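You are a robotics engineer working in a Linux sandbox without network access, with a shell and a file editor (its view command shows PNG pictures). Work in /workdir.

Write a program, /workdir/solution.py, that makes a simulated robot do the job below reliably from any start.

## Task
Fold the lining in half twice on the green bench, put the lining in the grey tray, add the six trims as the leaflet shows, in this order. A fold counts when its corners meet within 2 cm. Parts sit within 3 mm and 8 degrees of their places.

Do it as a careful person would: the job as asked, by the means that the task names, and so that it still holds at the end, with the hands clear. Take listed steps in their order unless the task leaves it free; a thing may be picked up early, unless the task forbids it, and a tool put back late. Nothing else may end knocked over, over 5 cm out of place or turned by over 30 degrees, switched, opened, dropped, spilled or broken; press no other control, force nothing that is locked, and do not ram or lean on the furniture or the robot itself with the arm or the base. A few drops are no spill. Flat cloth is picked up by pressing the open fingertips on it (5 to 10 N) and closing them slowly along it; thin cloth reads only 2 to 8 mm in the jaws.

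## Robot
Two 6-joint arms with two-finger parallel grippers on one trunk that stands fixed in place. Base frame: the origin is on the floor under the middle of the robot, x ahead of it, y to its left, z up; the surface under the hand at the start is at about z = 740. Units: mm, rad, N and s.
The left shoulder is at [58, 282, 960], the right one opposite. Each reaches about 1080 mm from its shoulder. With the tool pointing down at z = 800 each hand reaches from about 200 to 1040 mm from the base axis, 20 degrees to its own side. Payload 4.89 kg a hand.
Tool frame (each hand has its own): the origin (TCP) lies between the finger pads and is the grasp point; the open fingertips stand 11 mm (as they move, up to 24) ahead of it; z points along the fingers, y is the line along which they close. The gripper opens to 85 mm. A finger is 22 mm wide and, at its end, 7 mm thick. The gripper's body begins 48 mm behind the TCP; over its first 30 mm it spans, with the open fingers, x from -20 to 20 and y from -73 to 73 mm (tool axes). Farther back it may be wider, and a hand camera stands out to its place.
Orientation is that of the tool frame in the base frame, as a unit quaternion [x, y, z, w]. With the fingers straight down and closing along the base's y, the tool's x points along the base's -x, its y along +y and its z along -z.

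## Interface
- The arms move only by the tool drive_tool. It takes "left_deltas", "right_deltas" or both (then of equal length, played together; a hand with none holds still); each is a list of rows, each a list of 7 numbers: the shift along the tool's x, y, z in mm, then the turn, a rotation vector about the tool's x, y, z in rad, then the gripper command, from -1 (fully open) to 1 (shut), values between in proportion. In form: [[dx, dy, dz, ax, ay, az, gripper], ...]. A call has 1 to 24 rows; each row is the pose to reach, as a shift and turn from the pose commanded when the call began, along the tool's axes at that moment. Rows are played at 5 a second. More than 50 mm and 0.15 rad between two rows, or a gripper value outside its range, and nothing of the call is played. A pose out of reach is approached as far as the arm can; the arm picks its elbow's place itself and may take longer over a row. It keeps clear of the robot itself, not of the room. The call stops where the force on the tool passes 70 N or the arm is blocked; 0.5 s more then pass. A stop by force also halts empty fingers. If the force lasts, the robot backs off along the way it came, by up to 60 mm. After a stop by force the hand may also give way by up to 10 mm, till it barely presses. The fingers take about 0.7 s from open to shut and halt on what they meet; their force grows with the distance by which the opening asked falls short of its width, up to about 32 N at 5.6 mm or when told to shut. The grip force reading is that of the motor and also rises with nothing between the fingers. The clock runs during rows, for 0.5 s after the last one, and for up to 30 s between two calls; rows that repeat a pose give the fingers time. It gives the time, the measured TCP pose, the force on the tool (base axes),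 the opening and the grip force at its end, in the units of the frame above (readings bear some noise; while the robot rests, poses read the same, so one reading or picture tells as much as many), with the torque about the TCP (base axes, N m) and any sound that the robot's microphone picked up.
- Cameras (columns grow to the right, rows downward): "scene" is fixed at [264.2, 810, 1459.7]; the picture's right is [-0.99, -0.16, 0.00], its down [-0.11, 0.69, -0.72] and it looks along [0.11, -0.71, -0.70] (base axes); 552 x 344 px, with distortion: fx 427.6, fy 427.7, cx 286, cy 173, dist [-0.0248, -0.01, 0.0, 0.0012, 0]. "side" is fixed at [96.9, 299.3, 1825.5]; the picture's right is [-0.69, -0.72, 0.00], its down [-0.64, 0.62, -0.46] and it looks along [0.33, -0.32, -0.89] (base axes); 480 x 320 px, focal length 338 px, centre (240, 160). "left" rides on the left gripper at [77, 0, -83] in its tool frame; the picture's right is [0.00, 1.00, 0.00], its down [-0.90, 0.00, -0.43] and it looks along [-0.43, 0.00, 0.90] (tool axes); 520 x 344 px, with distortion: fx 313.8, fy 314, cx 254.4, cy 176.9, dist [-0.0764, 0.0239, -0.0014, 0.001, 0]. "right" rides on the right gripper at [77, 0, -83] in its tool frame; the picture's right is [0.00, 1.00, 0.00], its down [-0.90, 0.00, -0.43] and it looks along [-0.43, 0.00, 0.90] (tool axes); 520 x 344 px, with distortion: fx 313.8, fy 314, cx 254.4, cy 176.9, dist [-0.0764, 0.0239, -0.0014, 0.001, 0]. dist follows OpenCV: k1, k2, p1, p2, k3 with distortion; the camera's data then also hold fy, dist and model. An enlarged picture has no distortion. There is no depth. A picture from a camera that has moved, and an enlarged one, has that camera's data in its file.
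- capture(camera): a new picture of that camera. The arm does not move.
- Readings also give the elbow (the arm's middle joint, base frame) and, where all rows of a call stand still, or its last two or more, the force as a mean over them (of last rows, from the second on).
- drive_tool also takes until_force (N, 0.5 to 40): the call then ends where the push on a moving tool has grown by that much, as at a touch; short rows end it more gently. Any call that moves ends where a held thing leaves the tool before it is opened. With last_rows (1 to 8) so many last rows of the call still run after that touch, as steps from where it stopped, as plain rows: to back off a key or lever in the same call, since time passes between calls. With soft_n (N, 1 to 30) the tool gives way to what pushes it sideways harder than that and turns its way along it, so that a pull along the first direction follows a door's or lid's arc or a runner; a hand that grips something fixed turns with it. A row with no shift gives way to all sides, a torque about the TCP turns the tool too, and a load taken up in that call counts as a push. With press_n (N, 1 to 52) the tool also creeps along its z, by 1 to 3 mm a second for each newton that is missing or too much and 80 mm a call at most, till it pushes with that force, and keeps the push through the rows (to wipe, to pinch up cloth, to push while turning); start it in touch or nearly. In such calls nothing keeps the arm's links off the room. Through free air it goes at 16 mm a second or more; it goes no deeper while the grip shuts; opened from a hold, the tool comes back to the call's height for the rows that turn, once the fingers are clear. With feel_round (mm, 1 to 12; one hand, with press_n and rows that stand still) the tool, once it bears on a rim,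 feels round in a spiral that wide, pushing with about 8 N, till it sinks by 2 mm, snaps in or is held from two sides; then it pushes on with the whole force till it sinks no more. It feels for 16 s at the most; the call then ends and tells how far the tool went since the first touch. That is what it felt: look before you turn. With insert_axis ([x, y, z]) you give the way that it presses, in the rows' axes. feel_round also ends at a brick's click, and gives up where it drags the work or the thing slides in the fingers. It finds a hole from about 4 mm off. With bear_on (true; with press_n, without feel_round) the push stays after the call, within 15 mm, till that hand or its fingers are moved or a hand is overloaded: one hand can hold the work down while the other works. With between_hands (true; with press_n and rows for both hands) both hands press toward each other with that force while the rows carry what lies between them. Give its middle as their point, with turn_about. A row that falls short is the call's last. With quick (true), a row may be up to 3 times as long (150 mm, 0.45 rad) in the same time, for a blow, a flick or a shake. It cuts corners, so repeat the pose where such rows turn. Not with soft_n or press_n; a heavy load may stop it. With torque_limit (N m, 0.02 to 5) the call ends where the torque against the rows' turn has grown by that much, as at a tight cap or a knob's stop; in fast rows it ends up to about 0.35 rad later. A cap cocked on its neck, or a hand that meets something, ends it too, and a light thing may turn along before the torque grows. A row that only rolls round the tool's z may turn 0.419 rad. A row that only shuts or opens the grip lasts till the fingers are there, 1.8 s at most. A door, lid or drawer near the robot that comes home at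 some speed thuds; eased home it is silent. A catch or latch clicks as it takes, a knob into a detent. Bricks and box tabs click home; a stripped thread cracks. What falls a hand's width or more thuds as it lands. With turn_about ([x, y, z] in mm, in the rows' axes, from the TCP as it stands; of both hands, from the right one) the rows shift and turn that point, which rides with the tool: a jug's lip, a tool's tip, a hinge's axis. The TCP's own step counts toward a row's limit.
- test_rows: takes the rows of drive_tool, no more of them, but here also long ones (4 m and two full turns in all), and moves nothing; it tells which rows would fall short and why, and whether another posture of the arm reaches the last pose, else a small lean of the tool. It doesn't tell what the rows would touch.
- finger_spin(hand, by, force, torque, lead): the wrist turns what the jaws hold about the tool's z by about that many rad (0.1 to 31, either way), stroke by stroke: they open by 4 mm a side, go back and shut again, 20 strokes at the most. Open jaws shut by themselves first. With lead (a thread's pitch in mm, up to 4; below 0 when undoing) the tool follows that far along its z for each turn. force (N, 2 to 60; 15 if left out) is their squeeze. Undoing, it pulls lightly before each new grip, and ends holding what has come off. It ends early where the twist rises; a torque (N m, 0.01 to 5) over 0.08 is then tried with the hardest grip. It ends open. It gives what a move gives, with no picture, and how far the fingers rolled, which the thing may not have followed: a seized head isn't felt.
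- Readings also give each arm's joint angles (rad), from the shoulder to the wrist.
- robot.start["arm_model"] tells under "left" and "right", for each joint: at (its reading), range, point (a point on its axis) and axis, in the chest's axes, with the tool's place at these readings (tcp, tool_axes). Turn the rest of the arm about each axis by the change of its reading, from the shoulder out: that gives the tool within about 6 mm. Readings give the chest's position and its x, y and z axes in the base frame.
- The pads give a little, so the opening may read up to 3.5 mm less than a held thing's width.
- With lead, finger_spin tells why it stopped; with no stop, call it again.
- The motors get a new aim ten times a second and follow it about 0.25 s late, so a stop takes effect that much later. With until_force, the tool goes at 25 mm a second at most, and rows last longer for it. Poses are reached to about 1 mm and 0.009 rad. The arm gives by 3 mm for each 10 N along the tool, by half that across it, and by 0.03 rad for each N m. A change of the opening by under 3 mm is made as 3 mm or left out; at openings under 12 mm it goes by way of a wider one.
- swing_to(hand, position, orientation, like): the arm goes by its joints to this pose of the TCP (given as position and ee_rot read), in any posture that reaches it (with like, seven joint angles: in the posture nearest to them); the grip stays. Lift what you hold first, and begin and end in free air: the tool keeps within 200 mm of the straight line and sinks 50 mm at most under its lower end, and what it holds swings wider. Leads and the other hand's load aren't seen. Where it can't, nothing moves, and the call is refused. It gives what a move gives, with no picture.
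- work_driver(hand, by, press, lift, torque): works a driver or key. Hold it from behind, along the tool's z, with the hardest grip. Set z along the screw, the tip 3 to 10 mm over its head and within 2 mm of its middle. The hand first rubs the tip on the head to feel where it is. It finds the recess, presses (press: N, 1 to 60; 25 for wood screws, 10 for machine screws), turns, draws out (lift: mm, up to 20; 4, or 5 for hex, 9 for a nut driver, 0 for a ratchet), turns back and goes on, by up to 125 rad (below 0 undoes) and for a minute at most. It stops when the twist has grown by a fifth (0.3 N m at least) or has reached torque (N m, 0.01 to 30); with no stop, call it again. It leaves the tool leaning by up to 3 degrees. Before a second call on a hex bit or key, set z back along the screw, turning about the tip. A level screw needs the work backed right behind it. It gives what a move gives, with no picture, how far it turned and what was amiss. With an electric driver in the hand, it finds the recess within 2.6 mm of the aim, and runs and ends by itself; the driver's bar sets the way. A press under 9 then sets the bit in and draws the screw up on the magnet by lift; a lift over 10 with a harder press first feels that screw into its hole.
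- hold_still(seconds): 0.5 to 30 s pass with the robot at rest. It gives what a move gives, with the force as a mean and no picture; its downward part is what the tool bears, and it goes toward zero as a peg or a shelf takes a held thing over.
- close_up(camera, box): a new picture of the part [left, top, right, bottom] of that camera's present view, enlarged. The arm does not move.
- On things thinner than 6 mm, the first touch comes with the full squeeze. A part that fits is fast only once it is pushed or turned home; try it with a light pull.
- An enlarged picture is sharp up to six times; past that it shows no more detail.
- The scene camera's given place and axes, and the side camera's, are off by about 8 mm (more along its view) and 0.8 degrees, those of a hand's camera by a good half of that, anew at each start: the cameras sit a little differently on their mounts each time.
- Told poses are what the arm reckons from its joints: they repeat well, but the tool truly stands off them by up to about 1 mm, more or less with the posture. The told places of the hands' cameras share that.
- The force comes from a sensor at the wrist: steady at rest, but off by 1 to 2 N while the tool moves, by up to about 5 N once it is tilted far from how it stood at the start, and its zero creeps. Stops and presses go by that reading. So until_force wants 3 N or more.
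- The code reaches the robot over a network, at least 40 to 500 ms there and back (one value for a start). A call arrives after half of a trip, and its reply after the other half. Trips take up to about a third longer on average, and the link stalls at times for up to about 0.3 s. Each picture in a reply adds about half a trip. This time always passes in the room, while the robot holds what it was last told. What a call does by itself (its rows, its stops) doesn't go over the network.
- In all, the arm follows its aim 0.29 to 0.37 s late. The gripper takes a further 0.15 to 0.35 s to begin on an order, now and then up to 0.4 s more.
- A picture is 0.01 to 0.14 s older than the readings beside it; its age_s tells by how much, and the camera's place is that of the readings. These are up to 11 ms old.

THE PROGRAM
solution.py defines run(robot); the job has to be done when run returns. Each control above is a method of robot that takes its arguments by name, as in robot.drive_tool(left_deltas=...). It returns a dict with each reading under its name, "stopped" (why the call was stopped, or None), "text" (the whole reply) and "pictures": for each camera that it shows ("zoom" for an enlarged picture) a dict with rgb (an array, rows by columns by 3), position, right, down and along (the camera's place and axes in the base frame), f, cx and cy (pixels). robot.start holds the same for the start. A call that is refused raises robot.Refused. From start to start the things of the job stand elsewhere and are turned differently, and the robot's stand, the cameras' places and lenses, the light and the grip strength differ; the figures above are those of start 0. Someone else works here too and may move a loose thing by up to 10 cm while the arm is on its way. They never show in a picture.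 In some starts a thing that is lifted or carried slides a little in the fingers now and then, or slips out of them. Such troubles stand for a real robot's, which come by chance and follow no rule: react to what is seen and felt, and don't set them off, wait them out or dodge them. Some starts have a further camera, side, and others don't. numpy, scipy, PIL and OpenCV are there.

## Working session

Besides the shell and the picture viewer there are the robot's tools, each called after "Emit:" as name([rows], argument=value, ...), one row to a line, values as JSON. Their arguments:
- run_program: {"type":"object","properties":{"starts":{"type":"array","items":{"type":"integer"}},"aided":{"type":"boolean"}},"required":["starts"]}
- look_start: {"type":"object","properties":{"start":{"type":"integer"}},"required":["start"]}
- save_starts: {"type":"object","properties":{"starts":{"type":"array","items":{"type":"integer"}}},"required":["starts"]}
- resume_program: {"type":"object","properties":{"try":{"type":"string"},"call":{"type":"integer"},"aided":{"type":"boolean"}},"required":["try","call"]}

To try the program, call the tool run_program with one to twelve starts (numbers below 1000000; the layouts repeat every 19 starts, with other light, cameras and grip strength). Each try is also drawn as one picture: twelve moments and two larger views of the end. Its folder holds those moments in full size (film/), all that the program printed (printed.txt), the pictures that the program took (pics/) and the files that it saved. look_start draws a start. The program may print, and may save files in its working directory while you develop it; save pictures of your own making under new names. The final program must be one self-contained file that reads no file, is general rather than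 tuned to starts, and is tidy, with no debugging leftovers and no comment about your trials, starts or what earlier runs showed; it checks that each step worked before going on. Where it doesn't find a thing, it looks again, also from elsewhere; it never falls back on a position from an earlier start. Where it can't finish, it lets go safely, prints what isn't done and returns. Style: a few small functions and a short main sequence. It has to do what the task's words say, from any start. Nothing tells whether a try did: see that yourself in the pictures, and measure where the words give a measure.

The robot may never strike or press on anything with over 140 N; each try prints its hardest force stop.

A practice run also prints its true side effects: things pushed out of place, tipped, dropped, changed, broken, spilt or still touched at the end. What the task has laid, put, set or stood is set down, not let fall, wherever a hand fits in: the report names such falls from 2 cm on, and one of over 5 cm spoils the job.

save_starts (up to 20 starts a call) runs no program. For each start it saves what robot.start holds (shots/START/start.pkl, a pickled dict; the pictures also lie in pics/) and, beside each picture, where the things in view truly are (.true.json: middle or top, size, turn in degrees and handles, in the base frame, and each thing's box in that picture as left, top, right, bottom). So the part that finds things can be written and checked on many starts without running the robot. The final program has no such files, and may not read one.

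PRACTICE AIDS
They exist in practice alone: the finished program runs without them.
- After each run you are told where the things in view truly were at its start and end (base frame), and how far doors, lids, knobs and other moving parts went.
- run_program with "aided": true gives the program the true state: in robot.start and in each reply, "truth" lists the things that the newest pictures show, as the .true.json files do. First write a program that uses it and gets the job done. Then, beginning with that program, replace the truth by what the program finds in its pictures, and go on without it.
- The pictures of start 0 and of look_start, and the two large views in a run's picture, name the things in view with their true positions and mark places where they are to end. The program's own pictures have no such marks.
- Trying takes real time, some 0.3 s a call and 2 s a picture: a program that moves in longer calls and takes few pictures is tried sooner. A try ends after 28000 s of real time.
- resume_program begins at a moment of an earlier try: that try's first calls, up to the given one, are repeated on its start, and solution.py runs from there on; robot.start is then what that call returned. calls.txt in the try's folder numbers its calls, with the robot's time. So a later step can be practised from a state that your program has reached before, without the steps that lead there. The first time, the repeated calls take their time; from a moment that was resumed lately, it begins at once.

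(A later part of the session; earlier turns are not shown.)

```bash
cd /workdir; ls dev tmp; cat dev/p1_core.py
```

```text
dev:
check.py
dbg.py
e40.py
e41.py
e42.py
e43.py
e44.py
e45.py
mk
old
p1_core.py
p2_clothsee.py
p3_survey.py
p4_spread.py
p5_fold.py
sub.py
t_cal.py
t_cal2.py
t_corn.py
t_tray0.py

tmp:
a.png
all.py
b.png
count_e10
count_e11
count_e12
count_e13
count_e14
count_e15
count_e16
count_e17
count_e18
count_e19
count_e22
count_e23
count_e24
count_e25
count_e27
count_e29
count_e30
count_e31
count_e32
count_e33
count_e40
count_e41
count_e7
count_e8
count_e9
ed.py
f2
lg
load.py
log.txt
m_scene_0.png
m_scene_1.png
m_side_0.png
m_side_1.png
mont.py
multi.py
res
rows.py
seq.py
sheet.py
t.py
t1.py
"""Spreads the lining, folds it twice, lays it in the tray and adds the six trims.

Lengths are in mm, in the base frame. Everything is found with the two hand cameras.
"""
import re
from contextlib import suppress

import cv2
import numpy as np
from scipy import ndimage
from scipy.optimize import least_squares
from scipy.signal import find_peaks
from scipy.spatial.transform import Rotation

HANDS = ('left', 'right')
SHOULDER = {'left': np.array([60., 420.]), 'right': np.array([60., -420.])}
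REACH = 880.            # from a shoulder's axis, with the tool pointing down
BENCH = 740.
TRAVEL = 1080.          # tool height that clears everything on the bench
OPEN = 85.
FINGERS = 24.           # the shut fingertips stand this far ahead of the TCP
X, Y, Z = np.eye(3)
CAMERA_AT = np.array([77., 0., -83.])
CAMERA_AXIS = np.array([-0.4305, 0., 0.9026])
CAMERA_TILT = 25.5


class Failed(Exception):
    """A step could not be done."""


# ---------------------------------------------------------------- geometry

def unit(v):
    return np.asarray(v, float) / np.linalg.norm(v)


def at(xy, z):
    return np.array([xy[0], xy[1], z], float)


def heading(v):
    return np.degrees(np.arctan2(v[1], v[0]))


def bearing(degrees):
    return np.array([np.cos(np.radians(degrees)), np.sin(np.radians(degrees))])


def leftward(v):
    return np.array([-v[1], v[0]])


def half_turn(degrees, around=0.):
    """The angle, give or take half turns, that lies nearest to `around`."""
    return (degrees - around + 90) % 180 - 90 + around


def tool(yaw=0., lean=0.):
    """Tool axes: fingers down, leaning away from the camera's side by `lean`, turned by `yaw`."""
    return Rotation.from_euler('yz', [180 - lean, yaw], degrees=True).as_matrix()


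def turn(axis, degrees):
    return Rotation.from_rotvec(unit(axis) * np.radians(degrees)).as_matrix()


def blend(axes, other, share):
    return axes @ Rotation.from_rotvec(Rotation.from_matrix(axes.T @ other).as_rotvec() * share).as_matrix()


def by_tips(tips, axes):
    """The pose that puts the shut fingertips at `tips`."""
    return tips - axes[:, 2] * FINGERS, axes


def wrist(hand, place, axes):
    """Where the wrist and the forearm's end stand for a pose of the tool, and the heading of the arm."""
    side = 1 if hand == 'right' else -1
    centre = place - 242 * axes[:, 2]
    out = centre[:2] - SHOULDER[hand]
    course = heading(out) - side * np.degrees(np.arcsin(min(134 / np.linalg.norm(out), 1)))
    inward = side * at(leftward(bearing(course)), 0)
    return centre, centre + 100 * side * unit(np.cross(inward, axes[:, 2])) - 127 * inward, course


def off_body(hand, tips, axes):
    """The pose at `tips`, leaning outward as far as it takes to keep the wrist off the robot."""
    for lean in range(45):
        place, leaning = by_tips(tips, turn(Y, lean) @ axes)
        if np.linalg.norm(wrist(hand, place, leaning)[0][:2] - SHOULDER[hand]) > np.interp(place[2], [850, 1090], [290, 180]):
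            break
    return place, leaning


def meeting(places, rays):
    """The point nearest to all the rays, and by how much they miss it."""
    across = np.eye(3) - np.asarray(rays)[:, :, None] * np.asarray(rays)[:, None]
    point = np.linalg.solve(across.sum(0), np.einsum('nij,nj->i', across, places))
    return point, np.linalg.norm(np.einsum('nij,nj->ni', across, point - places), axis=1).max()


# ---------------------------------------------------------------- cameras

class View:
    """A picture with its camera; `fix` corrects the camera's place on its mount."""

    def __init__(self, picture, fix=np.zeros(6)):
        told = np.array([picture['right'], picture['down'], picture['along']]).T
        self.picture, self.rgb = picture, picture['rgb']
        self.place = picture['position'] + told @ fix[:3]
        self.axes = told @ Rotation.from_rotvec(fix[3:]).as_matrix()
        self.lens = np.array([[picture['f'], 0, picture['cx']],
                              [0, picture.get('fy', picture['f']), picture['cy']], [0, 0, 1]])
        self.dist = np.array(picture.get('dist', np.zeros(5)), float)

    def rays(self, pixels):
        flat = cv2.undistortPoints(np.reshape(pixels, (-1, 1, 2)).astype(float), self.lens, self.dist)[:, 0]
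        rays = np.c_[flat, np.ones(len(flat))] @ self.axes.T
        return rays / np.linalg.norm(rays, axis=1, keepdims=True)

    def points(self, pixels, z):
        rays = self.rays(pixels)
        return self.place + rays * (z - self.place[2]) / rays[:, 2:]

    def pixels(self, points):
        seen = (np.asarray(points, float) - self.place) @ self.axes
        depth = np.maximum(seen[..., 2], 1.)
        x, y = seen[..., 0] / depth, seen[..., 1] / depth
        k1, k2, p1, p2, k3 = self.dist
        r2 = np.minimum(x * x + y * y, 2.)
        gain = 1 + r2 * (k1 + r2 * (k2 + r2 * k3))
        bent = np.stack([x * gain + 2 * p1 * x * y + p2 * (r2 + 2 * x * x),
                         y * gain + 2 * p2 * x * y + p1 * (r2 + 2 * y * y)], -1)
        return bent * np.diag(self.lens)[:2] + self.lens[:2, 2]

    def plan(self, origin, size, z, cell=1.):
        """The picture laid on the level z: rows run along x and columns along y from `origin`."""
        x, y = np.meshgrid(*(o + np.arange(0, s, cell) for o, s in zip(origin, size)), indexing='ij')
        uv = self.pixels(np.stack([x, y, np.full_like(x, z)], -1)).astype(np.float32)
        return cv2.remap(self.rgb, uv[..., 0], uv[..., 1], cv2.INTER_CUBIC)


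def feature_tracks(pictures):
    """Rows of (track, picture, column, row) for the features that three pictures or more share."""
    beside_fingers = np.full(pictures[0]['rgb'].shape[:2], 255, np.uint8)
    beside_fingers[215:, :165] = beside_fingers[215:, 345:] = 0
    sift = cv2.SIFT_create(contrastThreshold=0.02, enable_precise_upscale=True)
    found = [sift.detectAndCompute(cv2.cvtColor(p['rgb'], cv2.COLOR_RGB2GRAY), beside_fingers) for p in pictures]
    tracks = {}
    for i, (spots, marks) in enumerate(found):
        for j, (other_spots, other_marks) in enumerate(found):
            if i != j and min(len(spots), len(other_spots)) > 2:
                for best, second in cv2.BFMatcher().knnMatch(marks, other_marks, 2):
                    if best.distance < 0.75 * second.distance:
                        track = tracks.setdefault((i, best.queryIdx), [(i, *spots[best.queryIdx].pt)])
                        track.append((j, *other_spots[best.trainIdx].pt))
    return np.array([(n, *sight) for n, track in enumerate(tracks.values()) if len(track) > 2 for sight in track])


def mount_error(pictures):
    """The shift and turn of a hand camera that make the rays to shared features meet."""
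    scale = np.array([5, 5, 5, .01, .01, .01])

    def misses(x, sights):
        track = sights[:, 0].astype(int)
        rays, places = np.zeros((2, len(sights), 3))
        for j in np.unique(sights[:, 1]).astype(int):
            view, mine = View(pictures[j], x * scale), sights[:, 1] == j
            rays[mine], places[mine] = view.rays(sights[mine, 2:]), view.place
        across = np.eye(3) - rays[:, :, None] * rays[:, None]
        a, b = np.zeros((track.max() + 1, 3, 3)) + 1e-9 * np.eye(3), np.zeros((track.max() + 1, 3, 1))
        np.add.at(a, track, across)
        np.add.at(b, track, across @ places[:, :, None])
        towards = np.linalg.solve(a, b)[track, :, 0] - places
        return pictures[0]['f'] * np.cross(rays, towards / np.linalg.norm(towards, axis=1, keepdims=True))

    sights, x = feature_tracks(pictures), np.zeros(6)
    for gate in (12, 3, 1.2):
        if len(sights) < 100:
            return None
        kept = sights[~np.isin(sights[:, 0], sights[np.linalg.norm(misses(x, sights), axis=1) > gate, 0])]
        if len(kept) < 100:
            return None
        x = least_squares(lambda v: np.r_[misses(v, kept).ravel(), v], x, loss='soft_l1', f_scale=gate / 4).x
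    return x * scale


# ---------------------------------------------------------------- motion

class Rig:
    """The robot, moved by poses in the base frame."""

    def __init__(self, robot):
        self.robot, self.state = robot, robot.start
        self.opening = {hand: OPEN for hand in HANDS}
        self.fix = {hand: np.zeros(6) for hand in HANDS}

    def place(self, hand):
        return np.array(self.state[hand + '_position'], float)

    def axes(self, hand):
        return Rotation.from_quat(self.state[hand + '_ee_rot']).as_matrix()

    def tips(self, hand):
        return self.place(hand) + self.axes(hand)[:, 2] * FINGERS

    def gap(self, hand):
        return self.state[hand + '_finger_gap']

    def force(self, hand):
        return np.array(self.state[hand + '_wrist_force'], float)

    def drive(self, rows, **options):
        """Plays rows of (shift, turn, opening) for each hand; tells the row that ended the call early, if any."""
        deltas = {hand + '_deltas': [[*map(float, row[:6]), float(np.clip(1 - 2 * row[6] / OPEN, -1, 1))] for row in r]
                  for hand, r in rows.items()}
        self.state = self.robot.drive_tool(**deltas, **options)
        stop = self.state['stopped'] or ''
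        short = np.array(re.findall(r'row (\d+):.*?short by ([\d.]+) mm and ([\d.]+) rad', self.state['text']), float)
        ends = [int(row) for row in re.findall(r'in row (\d+)', stop)] + [int(row) for row, _, _ in short]
        last = min(ends) - 1 if ends else None
        self.opening.update({hand: r[-1 if last is None else min(last, len(r) - 1)][6] for hand, r in rows.items()})
        if any(mm > 8 or rad > 0.08 for _, mm, rad in short):
            raise Failed('an arm could not get where it had to')
        if stop and not self.touched() and 'left the tool' not in stop:
            raise Failed('a hand met something')
        return last

    def touched(self):
        return 'as much as was asked' in (self.state['stopped'] or '')

    def press(self, rows, force):
        """Plays rows without turns while the tools press, going on where the cloth shifts in the fingers."""
        rows = {hand: np.array(r, float) for hand, r in rows.items()}
        while len(next(iter(rows.values()))):
            last = self.drive(rows, press_n=force)
            if last is None:
                break
            rows = {hand: r[last + 1:] - np.r_[r[min(last, len(r) - 1), :6], 0] for hand, r in rows.items()}

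    def plot(self, paths, step):
        """Poses at most `step` apart through each hand's goals, starting where it stands."""
        poses = {hand: [(self.place(hand), self.axes(hand))] for hand in paths}
        for goals in zip(*paths.values()):
            legs = {hand: (*poses[hand][-1], place, poses[hand][-1][1] if axes is None else axes)
                    for hand, (place, axes) in zip(paths, goals)}
            count = 1 + int(max(max(np.linalg.norm(end - start) / step, Rotation.from_matrix(old.T @ new).magnitude() / 0.14)
                                for start, old, end, new in legs.values()))
            for hand, (start, old, end, new) in legs.items():
                poses[hand] += [(start + (end - start) * k, blend(old, new, k)) for k in np.arange(1, count + 1) / count]
        return poses

    def move(self, paths, step=48., **options):
        """Moves each hand through its list of (place, axes), in time with the other; tells if a touch ended it."""
        poses = self.plot(paths, step)
        count = len(next(iter(poses.values()))) - 1
        for first in range(0, count, 24):
            rows = {}
            for hand, track in poses.items():
                origin, frame = track[first]
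                rows[hand] = [[*frame.T @ (place - origin), *Rotation.from_matrix(frame.T @ axes).as_rotvec(),
                               self.opening[hand]] for place, axes in track[first + 1:first + 25]]
            last = self.drive(rows, **options)
            if self.touched():
                return True
            if last is not None:
                rest = min(first + last + 2, count + (not self.state['stopped']))
                return self.move({hand: track[rest:] for hand, track in poses.items()}, step, **options)
        return False

    def go(self, hand, place, axes=None, **options):
        return self.move({hand: [(place, axes)]}, **options)

    def shift(self, hands, by, **options):
        return self.move({hand: [(self.place(hand) + by, None)] for hand in hands}, **options)

    def rise(self, hands, z):
        """Up to that height; an outstretched arm is drawn in on the way."""
        paths = {}
        for hand in hands:
            out = wrist(hand, self.place(hand), self.axes(hand))[0][:2] - SHOULDER[hand]
            if self.place(hand)[2] < z - 3:
                paths[hand] = [(at(self.place(hand)[:2] - unit(out) * max(np.linalg.norm(out) - 830, 0), z), None)]
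        if paths:
            self.move(paths)

    def grip(self, hands, *openings):
        while openings:
            last = self.drive({hand: [[0] * 6 + [opening] for opening in openings] for hand in hands})
            openings = () if last is None else openings[last + 1:]

    def wait(self, seconds=0.5):
        self.state = self.robot.hold_still(seconds=seconds)

    def look(self, hand, box=None):
        if box is None:
            return View(self.robot.capture(camera=hand)['pictures'][hand], self.fix[hand])
        return View(self.robot.close_up(camera=hand, box=box)['pictures']['zoom'], self.fix[hand])

    def look_at(self, hand, target, distance, yaw=0., slant=0.):
        """A picture of `target` from that far; the camera's axis is `slant` off the vertical."""
        axes = tool(yaw, slant - CAMERA_TILT)
        self.opening[hand] = OPEN
        self.go(hand, target - axes @ (CAMERA_AXIS * distance + CAMERA_AT), axes)
        self.wait()
        return self.look(hand)
```

```bash
cd /workdir; cat dev/p2_clothsee.py dev/p3_survey.py
```

```text
# ---------------------------------------------------------------- seeing the lining

SIDE = 310.             # of the square lining
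MAP_ORIGIN, MAP_SIZE = np.array([100., -950.]), np.array([800., 1400.])


def hsv(rgb, blur=1.):
    return np.moveaxis(cv2.cvtColor(cv2.GaussianBlur(rgb, (0, 0), blur), cv2.COLOR_RGB2HSV).astype(float), -1, 0)


def largest(mask):
    labels, count = ndimage.label(mask)
    return labels == 1 + np.argmax(np.bincount(labels.ravel())[1:]) if count else mask


def is_lining(rgb):
    """The patch that holds the most deep yellow, with its paler sheen."""
    hue, saturation, value = hsv(rgb)
    yellow = ndimage.binary_opening((hue > 16.5) & (hue < 36) & (saturation > 85) & (value > 35), iterations=2)
    labels, _ = ndimage.label(yellow)
    deep = np.bincount(labels[yellow & (saturation > 155) & (hue > 18.5)], minlength=1)
    return (labels == np.argmax(deep)) & (deep.max() > 200)


def warmth(rgb):
    return (rgb[..., 0] - rgb[..., 2]) / (rgb[..., 0] + rgb[..., 2] + 5)


def is_bench(rgb):
    hue, saturation, value = hsv(rgb)
    return (hue > 45) & (hue < 100) & (saturation > 35) & (value > 15)


class Lining:
    """The lining's outline and corners, from a picture taken above it."""

    def __init__(self, view, z=BENCH + 2):
        self.view, self.plan = view, view.plan(MAP_ORIGIN, MAP_SIZE, z)
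        core = is_lining(self.plan)
        self.area, self.whole = 0., False
        if core.sum() < 4000:
            return
        soft = cv2.GaussianBlur(self.plan.astype(np.float32), (0, 0), 1.)
        near = ndimage.distance_transform_edt(~core)
        rim = 0.4 * np.median(soft[core], 0) + 0.6 * np.median(soft[(near > 5) & (near < 12)], 0)
        self.mask = ndimage.binary_fill_holes(largest((warmth(soft) > warmth(rim)) & (near < 15)))
        outline = max(cv2.findContours(self.mask.astype(np.uint8), cv2.RETR_EXTERNAL, cv2.CHAIN_APPROX_NONE)[0], key=len)
        outline = ndimage.gaussian_filter1d(outline[:, 0, ::-1] + MAP_ORIGIN, 1.5, axis=0, mode='wrap')
        run = np.r_[0, np.cumsum(np.linalg.norm(np.diff(outline, axis=0), axis=1))]
        self.outline = np.stack([np.interp(np.arange(run[-1]), run, c) for c in outline.T], -1)
        self.area = float(self.mask.sum())
        self.centre = np.array(ndimage.center_of_mass(self.mask)) + MAP_ORIGIN
        self.shade = np.log(soft[..., :2].sum(-1) + 1)
        self.whole = np.mean(self.plan[(near > 4) & (near < 8)].max(1) == 0) < 0.002
        middle, _, angle = cv2.minAreaRect(self.outline.astype(np.float32))
        self.middle, self.ahead = np.array(middle), bearing((angle + 45) % 90 - 45)
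        self.across = leftward(self.ahead)
        self.size = np.ptp(self.outline @ np.c_[self.ahead, self.across], axis=0)
        self.fill = self.area / self.size.prod()

    def edge(self, start, way):
        """Where the outline is crossed on going from `start` along `way`."""
        along, aside = (self.outline - start) @ way, (self.outline - start) @ leftward(way)
        crossing = np.argsort(np.abs(aside) + 1e3 * (along < 0))[:16]
        return start + way * np.median(along[crossing])

    def corners(self):
        """The outline's tips, the likeliest true corner first."""
        ahead, behind = (np.roll(self.outline, k, 0) - self.outline for k in (-16, 16))
        angle = np.degrees(np.arctan2(ahead[:, 0] * behind[:, 1] - ahead[:, 1] * behind[:, 0],
                                      np.sum(ahead * behind, 1))) % 360
        tips = np.flatnonzero((angle == ndimage.minimum_filter1d(angle, 31, mode='wrap')) & (angle < 140))
        return sorted((Corner(self, i) for i in tips), key=lambda corner: corner.doubt)


class Corner:
    """A tip of the outline: its place, its two edges, and how unlike a flat corner it is."""

    def __init__(self, lining, index):
        outline, self.index = lining.outline, index
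        arms = [outline[(index + way * np.arange(5, 45)) % len(outline)] for way in (1, -1)]
        self.edges = [unit(arm[15:25].mean(0) - arm[:10].mean(0)) for arm in arms]
        self.place = outline[index]
        self.angle = np.degrees(np.arccos(np.clip(self.edges[0] @ self.edges[1], -1, 1)))
        normals = [np.array([-edge[1], edge[0]]) for edge in self.edges]
        self.bend = max(np.abs((arm - arm[:25].mean(0)) @ n).max() for arm, n in zip(arms, normals))
        self.blunt = max(abs((self.place - arm[:25].mean(0)) @ n) for arm, n in zip(arms, normals))
        u, v = np.meshgrid(np.arange(6, 40, 2.), np.arange(6, 40, 2.))
        inside = self.place + u.reshape(-1, 1) * self.edges[0] + v.reshape(-1, 1) * self.edges[1]
        self.uneven = np.std(ndimage.map_coordinates(lining.shade, (inside - MAP_ORIGIN).T, order=1, mode='nearest'))
        self.doubt = np.linalg.norm([(self.angle - 88) / 15, self.bend / 5, self.blunt / 3, self.uneven / 0.04])


def hanging_tips(view, guess):
    """The rays to the lowest tips of the lining that hangs near `guess`."""
    hue, saturation, _ = hsv(view.rgb, 0.6)
    patch = ndimage.binary_propagation(is_lining(view.rgb), np.ones((3, 3)), (hue > 15) & (hue < 42) & (saturation > 85))
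    lowest = (patch * np.arange(len(patch))[:, None]).max(0)
    columns, found = find_peaks(lowest, prominence=4, height=1)
    tips = np.c_[columns, found['peak_heights']]
    per_mm = view.lens[0, 0] / np.linalg.norm(guess - view.place)
    tips = tips[np.linalg.norm(tips - view.pixels(guess), axis=1) < 75 * per_mm]
    if not len(tips):
        raise Failed('the corners of the lining were not seen')
    return view.rays(tips[tips[:, 1] > tips[:, 1].max() - 25 * per_mm])


# ---------------------------------------------------------------- the survey

PARK = {'left': np.array([450., 380., TRAVEL]), 'right': np.array([450., -420., TRAVEL])}
SURVEY = [([480, -60, BENCH], 540, 0, 0), ([630, -40, 800], 450, 0, 10), ([600, 40, 800], 420, 60, 30),
          ([630, -40, 800], 380, 0, 45), ([600, -100, 800], 420, -60, 30), ([520, 80, 780], 430, 0, 25)]


def park(rig, *hands):
    """Straight up, then out of the way."""
    rig.rise(hands, TRAVEL - 100)
    rig.move({hand: [(PARK[hand], tool())] for hand in hands})


class Bench:
    """Where the bench is bare (or under the lining): a site for folding, and a spot with room to turn the lining."""

    def __init__(self, views):
        plans = [view.plan(MAP_ORIGIN, MAP_SIZE, BENCH, 4.) for view in views]
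        bare = np.any([ndimage.binary_opening(is_bench(plan) | is_lining(plan)) for plan in plans], 0)
        bare = ndimage.binary_fill_holes(largest(ndimage.binary_closing(bare, iterations=2)))
        self.clearance = 4 * ndimage.distance_transform_edt(bare)
        self.wall = MAP_ORIGIN[1] + 4 * np.median(np.argmax(bare[80:130], 1))
        for depth in range(360, 300, -8):
            fits = np.argwhere(ndimage.minimum_filter(bare, (depth // 4, 109), mode='constant')) * 4 + MAP_ORIGIN
            fits = fits[(fits[:, 1] > -480) & (fits[:, 1] < 0)]
            if len(fits):
                break
        else:
            raise Failed('there is no room on the bench to spread the lining')
        self.site = fits[fits[:, 1] > fits[:, 1].max() - 10].mean(0)
        roomy = np.argwhere(self.clearance >= min(self.clearance.max(), 228)) * 4 + MAP_ORIGIN
        self.spot = roomy[np.argmin(np.linalg.norm(roomy - self.site, axis=1))]

    def room(self, xy):
        return ndimage.map_coordinates(self.clearance, (np.reshape(xy, (-1, 2)) - MAP_ORIGIN).T / 4, order=1)

    def reached(self, xy, margin):
        """Whether the right hand can touch the bench there, clear of the robot, the wall and all that stands about."""
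        out = xy - SHOULDER['right']
        return 185 < np.linalg.norm(out) < REACH and abs(leftward(unit(out)) @ xy) > 215 and \
            self.room(xy)[0] > 10 and self.room(xy + [max(300 - xy[0], 0), 0])[0] > margin and \
            wrist('right', at(xy, BENCH), tool())[1][1] > self.wall + 85


def survey(rig):
    """Finds how each hand's camera really sits, from its pictures of the leaflet and the tray."""
    park(rig, *HANDS)
    views = []
    for hand in HANDS:
        pictures = []
        for shift in (0, -80, 80):
            pictures += [rig.look_at(hand, np.add(target, [0, shift, 0]), *how).picture for target, *how in SURVEY]
            fix = mount_error(pictures)
            if fix is not None:
                break
        else:
            raise Failed(f'the {hand} camera could not be calibrated')
        rig.fix[hand] = fix
        views += [View(picture, fix) for picture in pictures]
        if hand == 'right':
            views += [rig.look_at(hand, at([x, -500], BENCH), 540) for x in (620, 470)]
        else:
            park(rig, hand)
    return Bench(views)


def find_lining(rig, guess):
    """Looks from above until the whole lining is in the middle of the picture."""
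    rig.rise(HANDS, TRAVEL - 100)
    if rig.place('left')[1] < 250:
        park(rig, 'left')
    elsewhere = [np.array(xy, float) for xy in ([450, -450], [450, -100], [600, -550], [450, 100])]
    for _ in range(8):
        spot = np.clip(guess + [70, 0], [440, -560], [700, 60])
        lining = Lining(rig.look_at('right', at(spot, BENCH), 520))
        if lining.area and lining.whole and np.linalg.norm(lining.centre - guess) < 70:
            return lining
        if not lining.area and not elsewhere:
            break
        guess = lining.centre if lining.area else elsewhere.pop(0)
    raise Failed('the lining was not found')
```

```bash
cd /workdir; cat dev/p4_spread.py
```

```text
# ---------------------------------------------------------------- spreading the lining

SIGN = {'left': 1, 'right': -1}
INSET = 13.             # the lining is pinched this far from its edge


def touch_down(rig, hand, spot, axes, force):
    """Presses the shut fingertips on the cloth."""
    rig.opening[hand] = 0
    rig.move({hand: [by_tips(spot + height * Z, axes) for height in (160, 40)]})
    rig.go(hand, *by_tips(spot + 4 * Z, axes), step=10)
    rig.press({hand: [[0] * 7] * 8}, force)


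def slide(rig, start, end):
    """The right hand draws the cloth from `start` to `end` under its fingertips."""
    axes = max((off_body('right', at(xy, BENCH), tool())[1] for xy in (start, (start + end) / 2, end)), key=lambda a: a[2, 2])
    touch_down(rig, 'right', at(start, BENCH), axes, 7)
    rig.go('right', *by_tips(at(end, rig.tips('right')[2]), axes), step=11 if axes[2, 2] < -0.99 else 8, press_n=7)
    rig.shift(['right'], 60 * Z, step=25)


def pulls(bench, lining, corner, longest):
    """The (start, end, swerve) of the outward pulls at that tip of the lining for which there is room."""
    away = heading(unit(-sum(corner.edges)) + unit(corner.place - lining.centre))
    for swerve in range(-60, 61, 10):
        for length in np.arange(30, longest + 1, 10):
            start = corner.place + (18 + length / 12) * unit(sum(corner.edges))
            end = start + length * bearing(away + swerve)
            if not bench.reached(start, 30) or not bench.reached(end, 60) or np.linalg.norm(end - SHOULDER['right']) < 220:
                break
            yield start, end, swerve


def opening_pull(bench, lining, pulled):
    """The start and end of the pull most likely to open the lining; tips near `pulled` have just had one."""
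    options = []
    for corner in lining.corners():
        wanted = np.clip(260 - np.linalg.norm(corner.place - lining.centre), 40, 150) * (1.4 if lining.area < 55000 else 1)
        for start, end, swerve in pulls(bench, lining, corner, wanted):
            fresh = 0.1 if min((np.linalg.norm(start - last) for last in pulled), default=99) < 45 else 1
            roomy = 1 + np.clip((bench.spot - lining.centre) @ unit(end - start) / 300, -0.5, 0.5)
            worth = fresh * roomy * np.linalg.norm(end - start) * np.cos(np.radians(swerve)) / (1 + corner.doubt / 3)
            options.append((-worth, *start, *end))
    if not options:
        raise Failed('no corner of the lining is within reach')
    return np.reshape(min(options)[1:], (2, 2))


def awkwardness(bench, middle, ahead):
    """By how much the ends of the lining's middle line lie beyond the hands' easy reach."""
    misses = [3 * (abs(heading(ahead)) - 45)]
    for hand in HANDS:
        xy = middle + SIGN[hand] * leftward(ahead) * (SIDE / 2 - INSET)
        out = xy - SHOULDER[hand]
        misses += [300 - np.linalg.norm(out), np.linalg.norm(out) - 850, 255 - abs(leftward(unit(out)) @ xy),
                   70 - bench.room(xy)[0], bench.wall + 85 - wrist(hand, at(xy, BENCH), tool())[1][1]]
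    return np.maximum(misses, 0).sum()


def towing_pull(bench, lining, ahead):
    """The start and end of the pull that best brings the flat lining within reach; it follows like a trailer."""
    options = []
    for corner in lining.corners():
        for start, end, swerve in pulls(bench, lining, corner, 180) if corner.doubt < 2 else ():
            length, way = np.linalg.norm(end - start), heading(end - start)
            skew = (heading(start - lining.middle) - way + 180) % 360 - 180
            rest = 2 * np.degrees(np.arctan(np.tan(np.radians(skew / 2)) * np.exp(-length / 270)))
            middle = end - np.linalg.norm(start - lining.middle) * bearing(way + rest)
            cost = sum(awkwardness(bench, middle + off, bearing(heading(ahead) + rest - skew + more))
                       for off, more in (([15, 0], 4), ([-15, 0], -4), ([0, 15], 0), ([0, -15], 0)))
            options.append((cost / 4 + length / 20 + abs(swerve) / 10, *start, *end))
    return np.reshape(min(options)[1:], (2, 2)) if options else opening_pull(bench, lining, [])


def way_to_fold(bench, lining):
    """The handiest direction across a middle line whose ends both lie flat, and how deep its corners are tucked."""
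    ways = []
    for ahead in (lining.ahead, lining.across, -lining.ahead, -lining.across):
        along, aside = ((lining.outline - lining.middle) @ np.c_[ahead, leftward(ahead)]).T
        inside = np.minimum(np.ptp(along) / 2 - np.abs(along), np.ptp(aside) / 2 - np.abs(aside))
        if np.abs(lining.size - SIDE - 6).max() < 9 and lining.fill > 0.8 and inside[np.abs(along) < 50].max() < 10:
            cost = awkwardness(bench, lining.middle, ahead) + inside[along > 0].max() + abs(heading(ahead)) / 10
            ways.append((cost, inside.max(), *ahead))
    return (np.array(min(ways)[2:]), min(ways)[1]) if ways else (None, np.inf)


def drape(rig, xy, way, path):
    """The right hand pinches the cloth up at `xy`, carries it through the (place, height) of `path` and lets go."""
    axes = tool(half_turn(heading(way)))
    pinch(rig, {'right': (xy, off_body('right', at(xy, BENCH), axes)[1])}, 30.)
    rig.move({'right': [off_body('right', at(place, BENCH + height), axes) for place, height in path]}, step=20)
    put_down(rig)


def open_tuck(rig, bench, lining):
    """Lifts the fold of the largest tucked corner, so that the corner falls open; tells whether there was one."""
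    square = [lining.middle + (a * lining.ahead * lining.size[0] + b * lining.across * lining.size[1]) / 2
              for a in (1, -1) for b in (1, -1)]
    inward = max((lining.outline[np.argmin(np.linalg.norm(lining.outline - tip, axis=1))] - tip for tip in square),
                 key=np.linalg.norm)
    depth, inward = np.linalg.norm(inward), unit(inward)
    xy = min(square, key=lambda tip: tip @ inward) + inward * (depth + 20)
    if depth < 25 or lining.area < 0.7 * SIDE ** 2 or not bench.reached(xy, 50):
        return False
    drape(rig, xy, inward, [(xy + inward * 10, 40), (xy + inward * (depth / 2 + 20), depth + 60),
                            (xy + inward * (depth + 45), depth / 2 + 10), (xy + inward * (depth + 35), 14)])
    return True


def unfold(rig, bench):
    """Lets the lining hang from its far edge, so that all its folds fall open, and lays it on the bench again."""
    lining = find_lining(rig, bench.site)
    xy = lining.edge(lining.centre, X[:2]) - 25 * X[:2]
    drape(rig, xy, X[:2], [(xy, 370)] + [(bench.spot + [x, 0], height) for x, height in ((-120, 360), (-60, 270), (150, 14))])


def spread_out(rig, bench):
    """Pulls the lining flat by its tips and within reach; a corner that stays tucked under falls open in the fold."""
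    lining, pulled, idle, tows = find_lining(rig, bench.spot), [], 0, 0
    for _ in range(20):
        ahead, tucked = way_to_fold(bench, lining)
        flat = ahead is not None and (tucked < 7 or idle > 1) and tucked < V['tuck']
        if flat and awkwardness(bench, lining.middle, ahead) <= 4 * tows:
            return lining, ahead
        area, guess, tows = lining.area, lining.centre, tows + flat
        try:
            if not flat and idle > 1 and open_tuck(rig, bench, lining):
                pulled, idle = [], -1
            else:
                start, end = towing_pull(bench, lining, ahead) if flat else opening_pull(bench, lining, pulled[-2:])
                slide(rig, start, end)
                pulled, guess = pulled + [end], guess + (end - start) / 2
        except Failed:
            put_down(rig)
        lining = find_lining(rig, guess)
        idle = 0 if lining.area > area + 2500 else idle + 1
    raise Failed('the lining could not be spread flat')


# ---------------------------------------------------------------- taking cloth

def pinch(rig, poses, opening, drift=0.):
    """Presses the open fingertips on the cloth and closes them slowly along it; a pose is (place, axes).

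    With a drift of 1 or -1, one finger stays where it is and the other one goes all the way.
    """
    openings = [opening] * 8 + [*np.linspace(opening, 0, int(opening / 4) + 2)[1:], 0, 0, 0]
    for force in (7, 10, 10):
        rig.opening.update(dict.fromkeys(poses, opening))
        for heights, step in (((200, 30) if force == 7 else (30,), 48), ((3,), 8)):
            rig.move({hand: [by_tips(at(xy, BENCH + h), axes) for h in heights] for hand, (xy, axes) in poses.items()}, step=step)
        rig.press({hand: [[0, drift * (opening - now) / 2, 0, 0, 0, 0, now] for now in openings] for hand in poses}, force)
        rig.grip(poses, 0, 0)
        note('pressed')
        poses = {hand: pose for hand, pose in poses.items() if rig.gap(hand) < 0.8}
        if not poses:
            return
        rig.shift(poses, 25 * Z)
    raise Failed('the lining could not be pinched up')


def holding(rig, hands):
    if min(rig.gap(hand) for hand in hands) < 0.8:
        raise Failed('the lining is not in the fingers')


def put_down(rig):
    """Lowers whatever cloth the hands still hold, lets go of it and draws the hands back."""
    shut = [hand for hand in HANDS if rig.opening[hand] < 15]
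    held = [hand for hand in shut if rig.gap(hand) > 0.8]
    drop = min((rig.tips(hand)[2] - BENCH - 15 for hand in held), default=0)
    with suppress(Failed):
        if drop > 80:
            rig.shift(held, -Z * (drop - 80), step=30)
        if drop > 3:
            rig.shift(held, -Z * min(drop, 80), until_force=5)
    with suppress(Failed):
        if shut:
            rig.grip(shut, 10, 20, 30, 30, 30)
    close = np.linalg.norm(rig.place('left') - rig.place('right')) < 260
    for hand, other in (HANDS, HANDS[::-1]):
        with suppress(Failed):
            if rig.place(hand)[2] < TRAVEL - 120:
                apart = unit((rig.place(hand) - rig.place(other)) * [1, 1, 0]) * 50 * close
                back = rig.place(hand) - 45 * rig.axes(hand)[:, 2]
                rig.move({hand: [(back, None), (back + apart + 50 * Z, None)]}, step=15)
```

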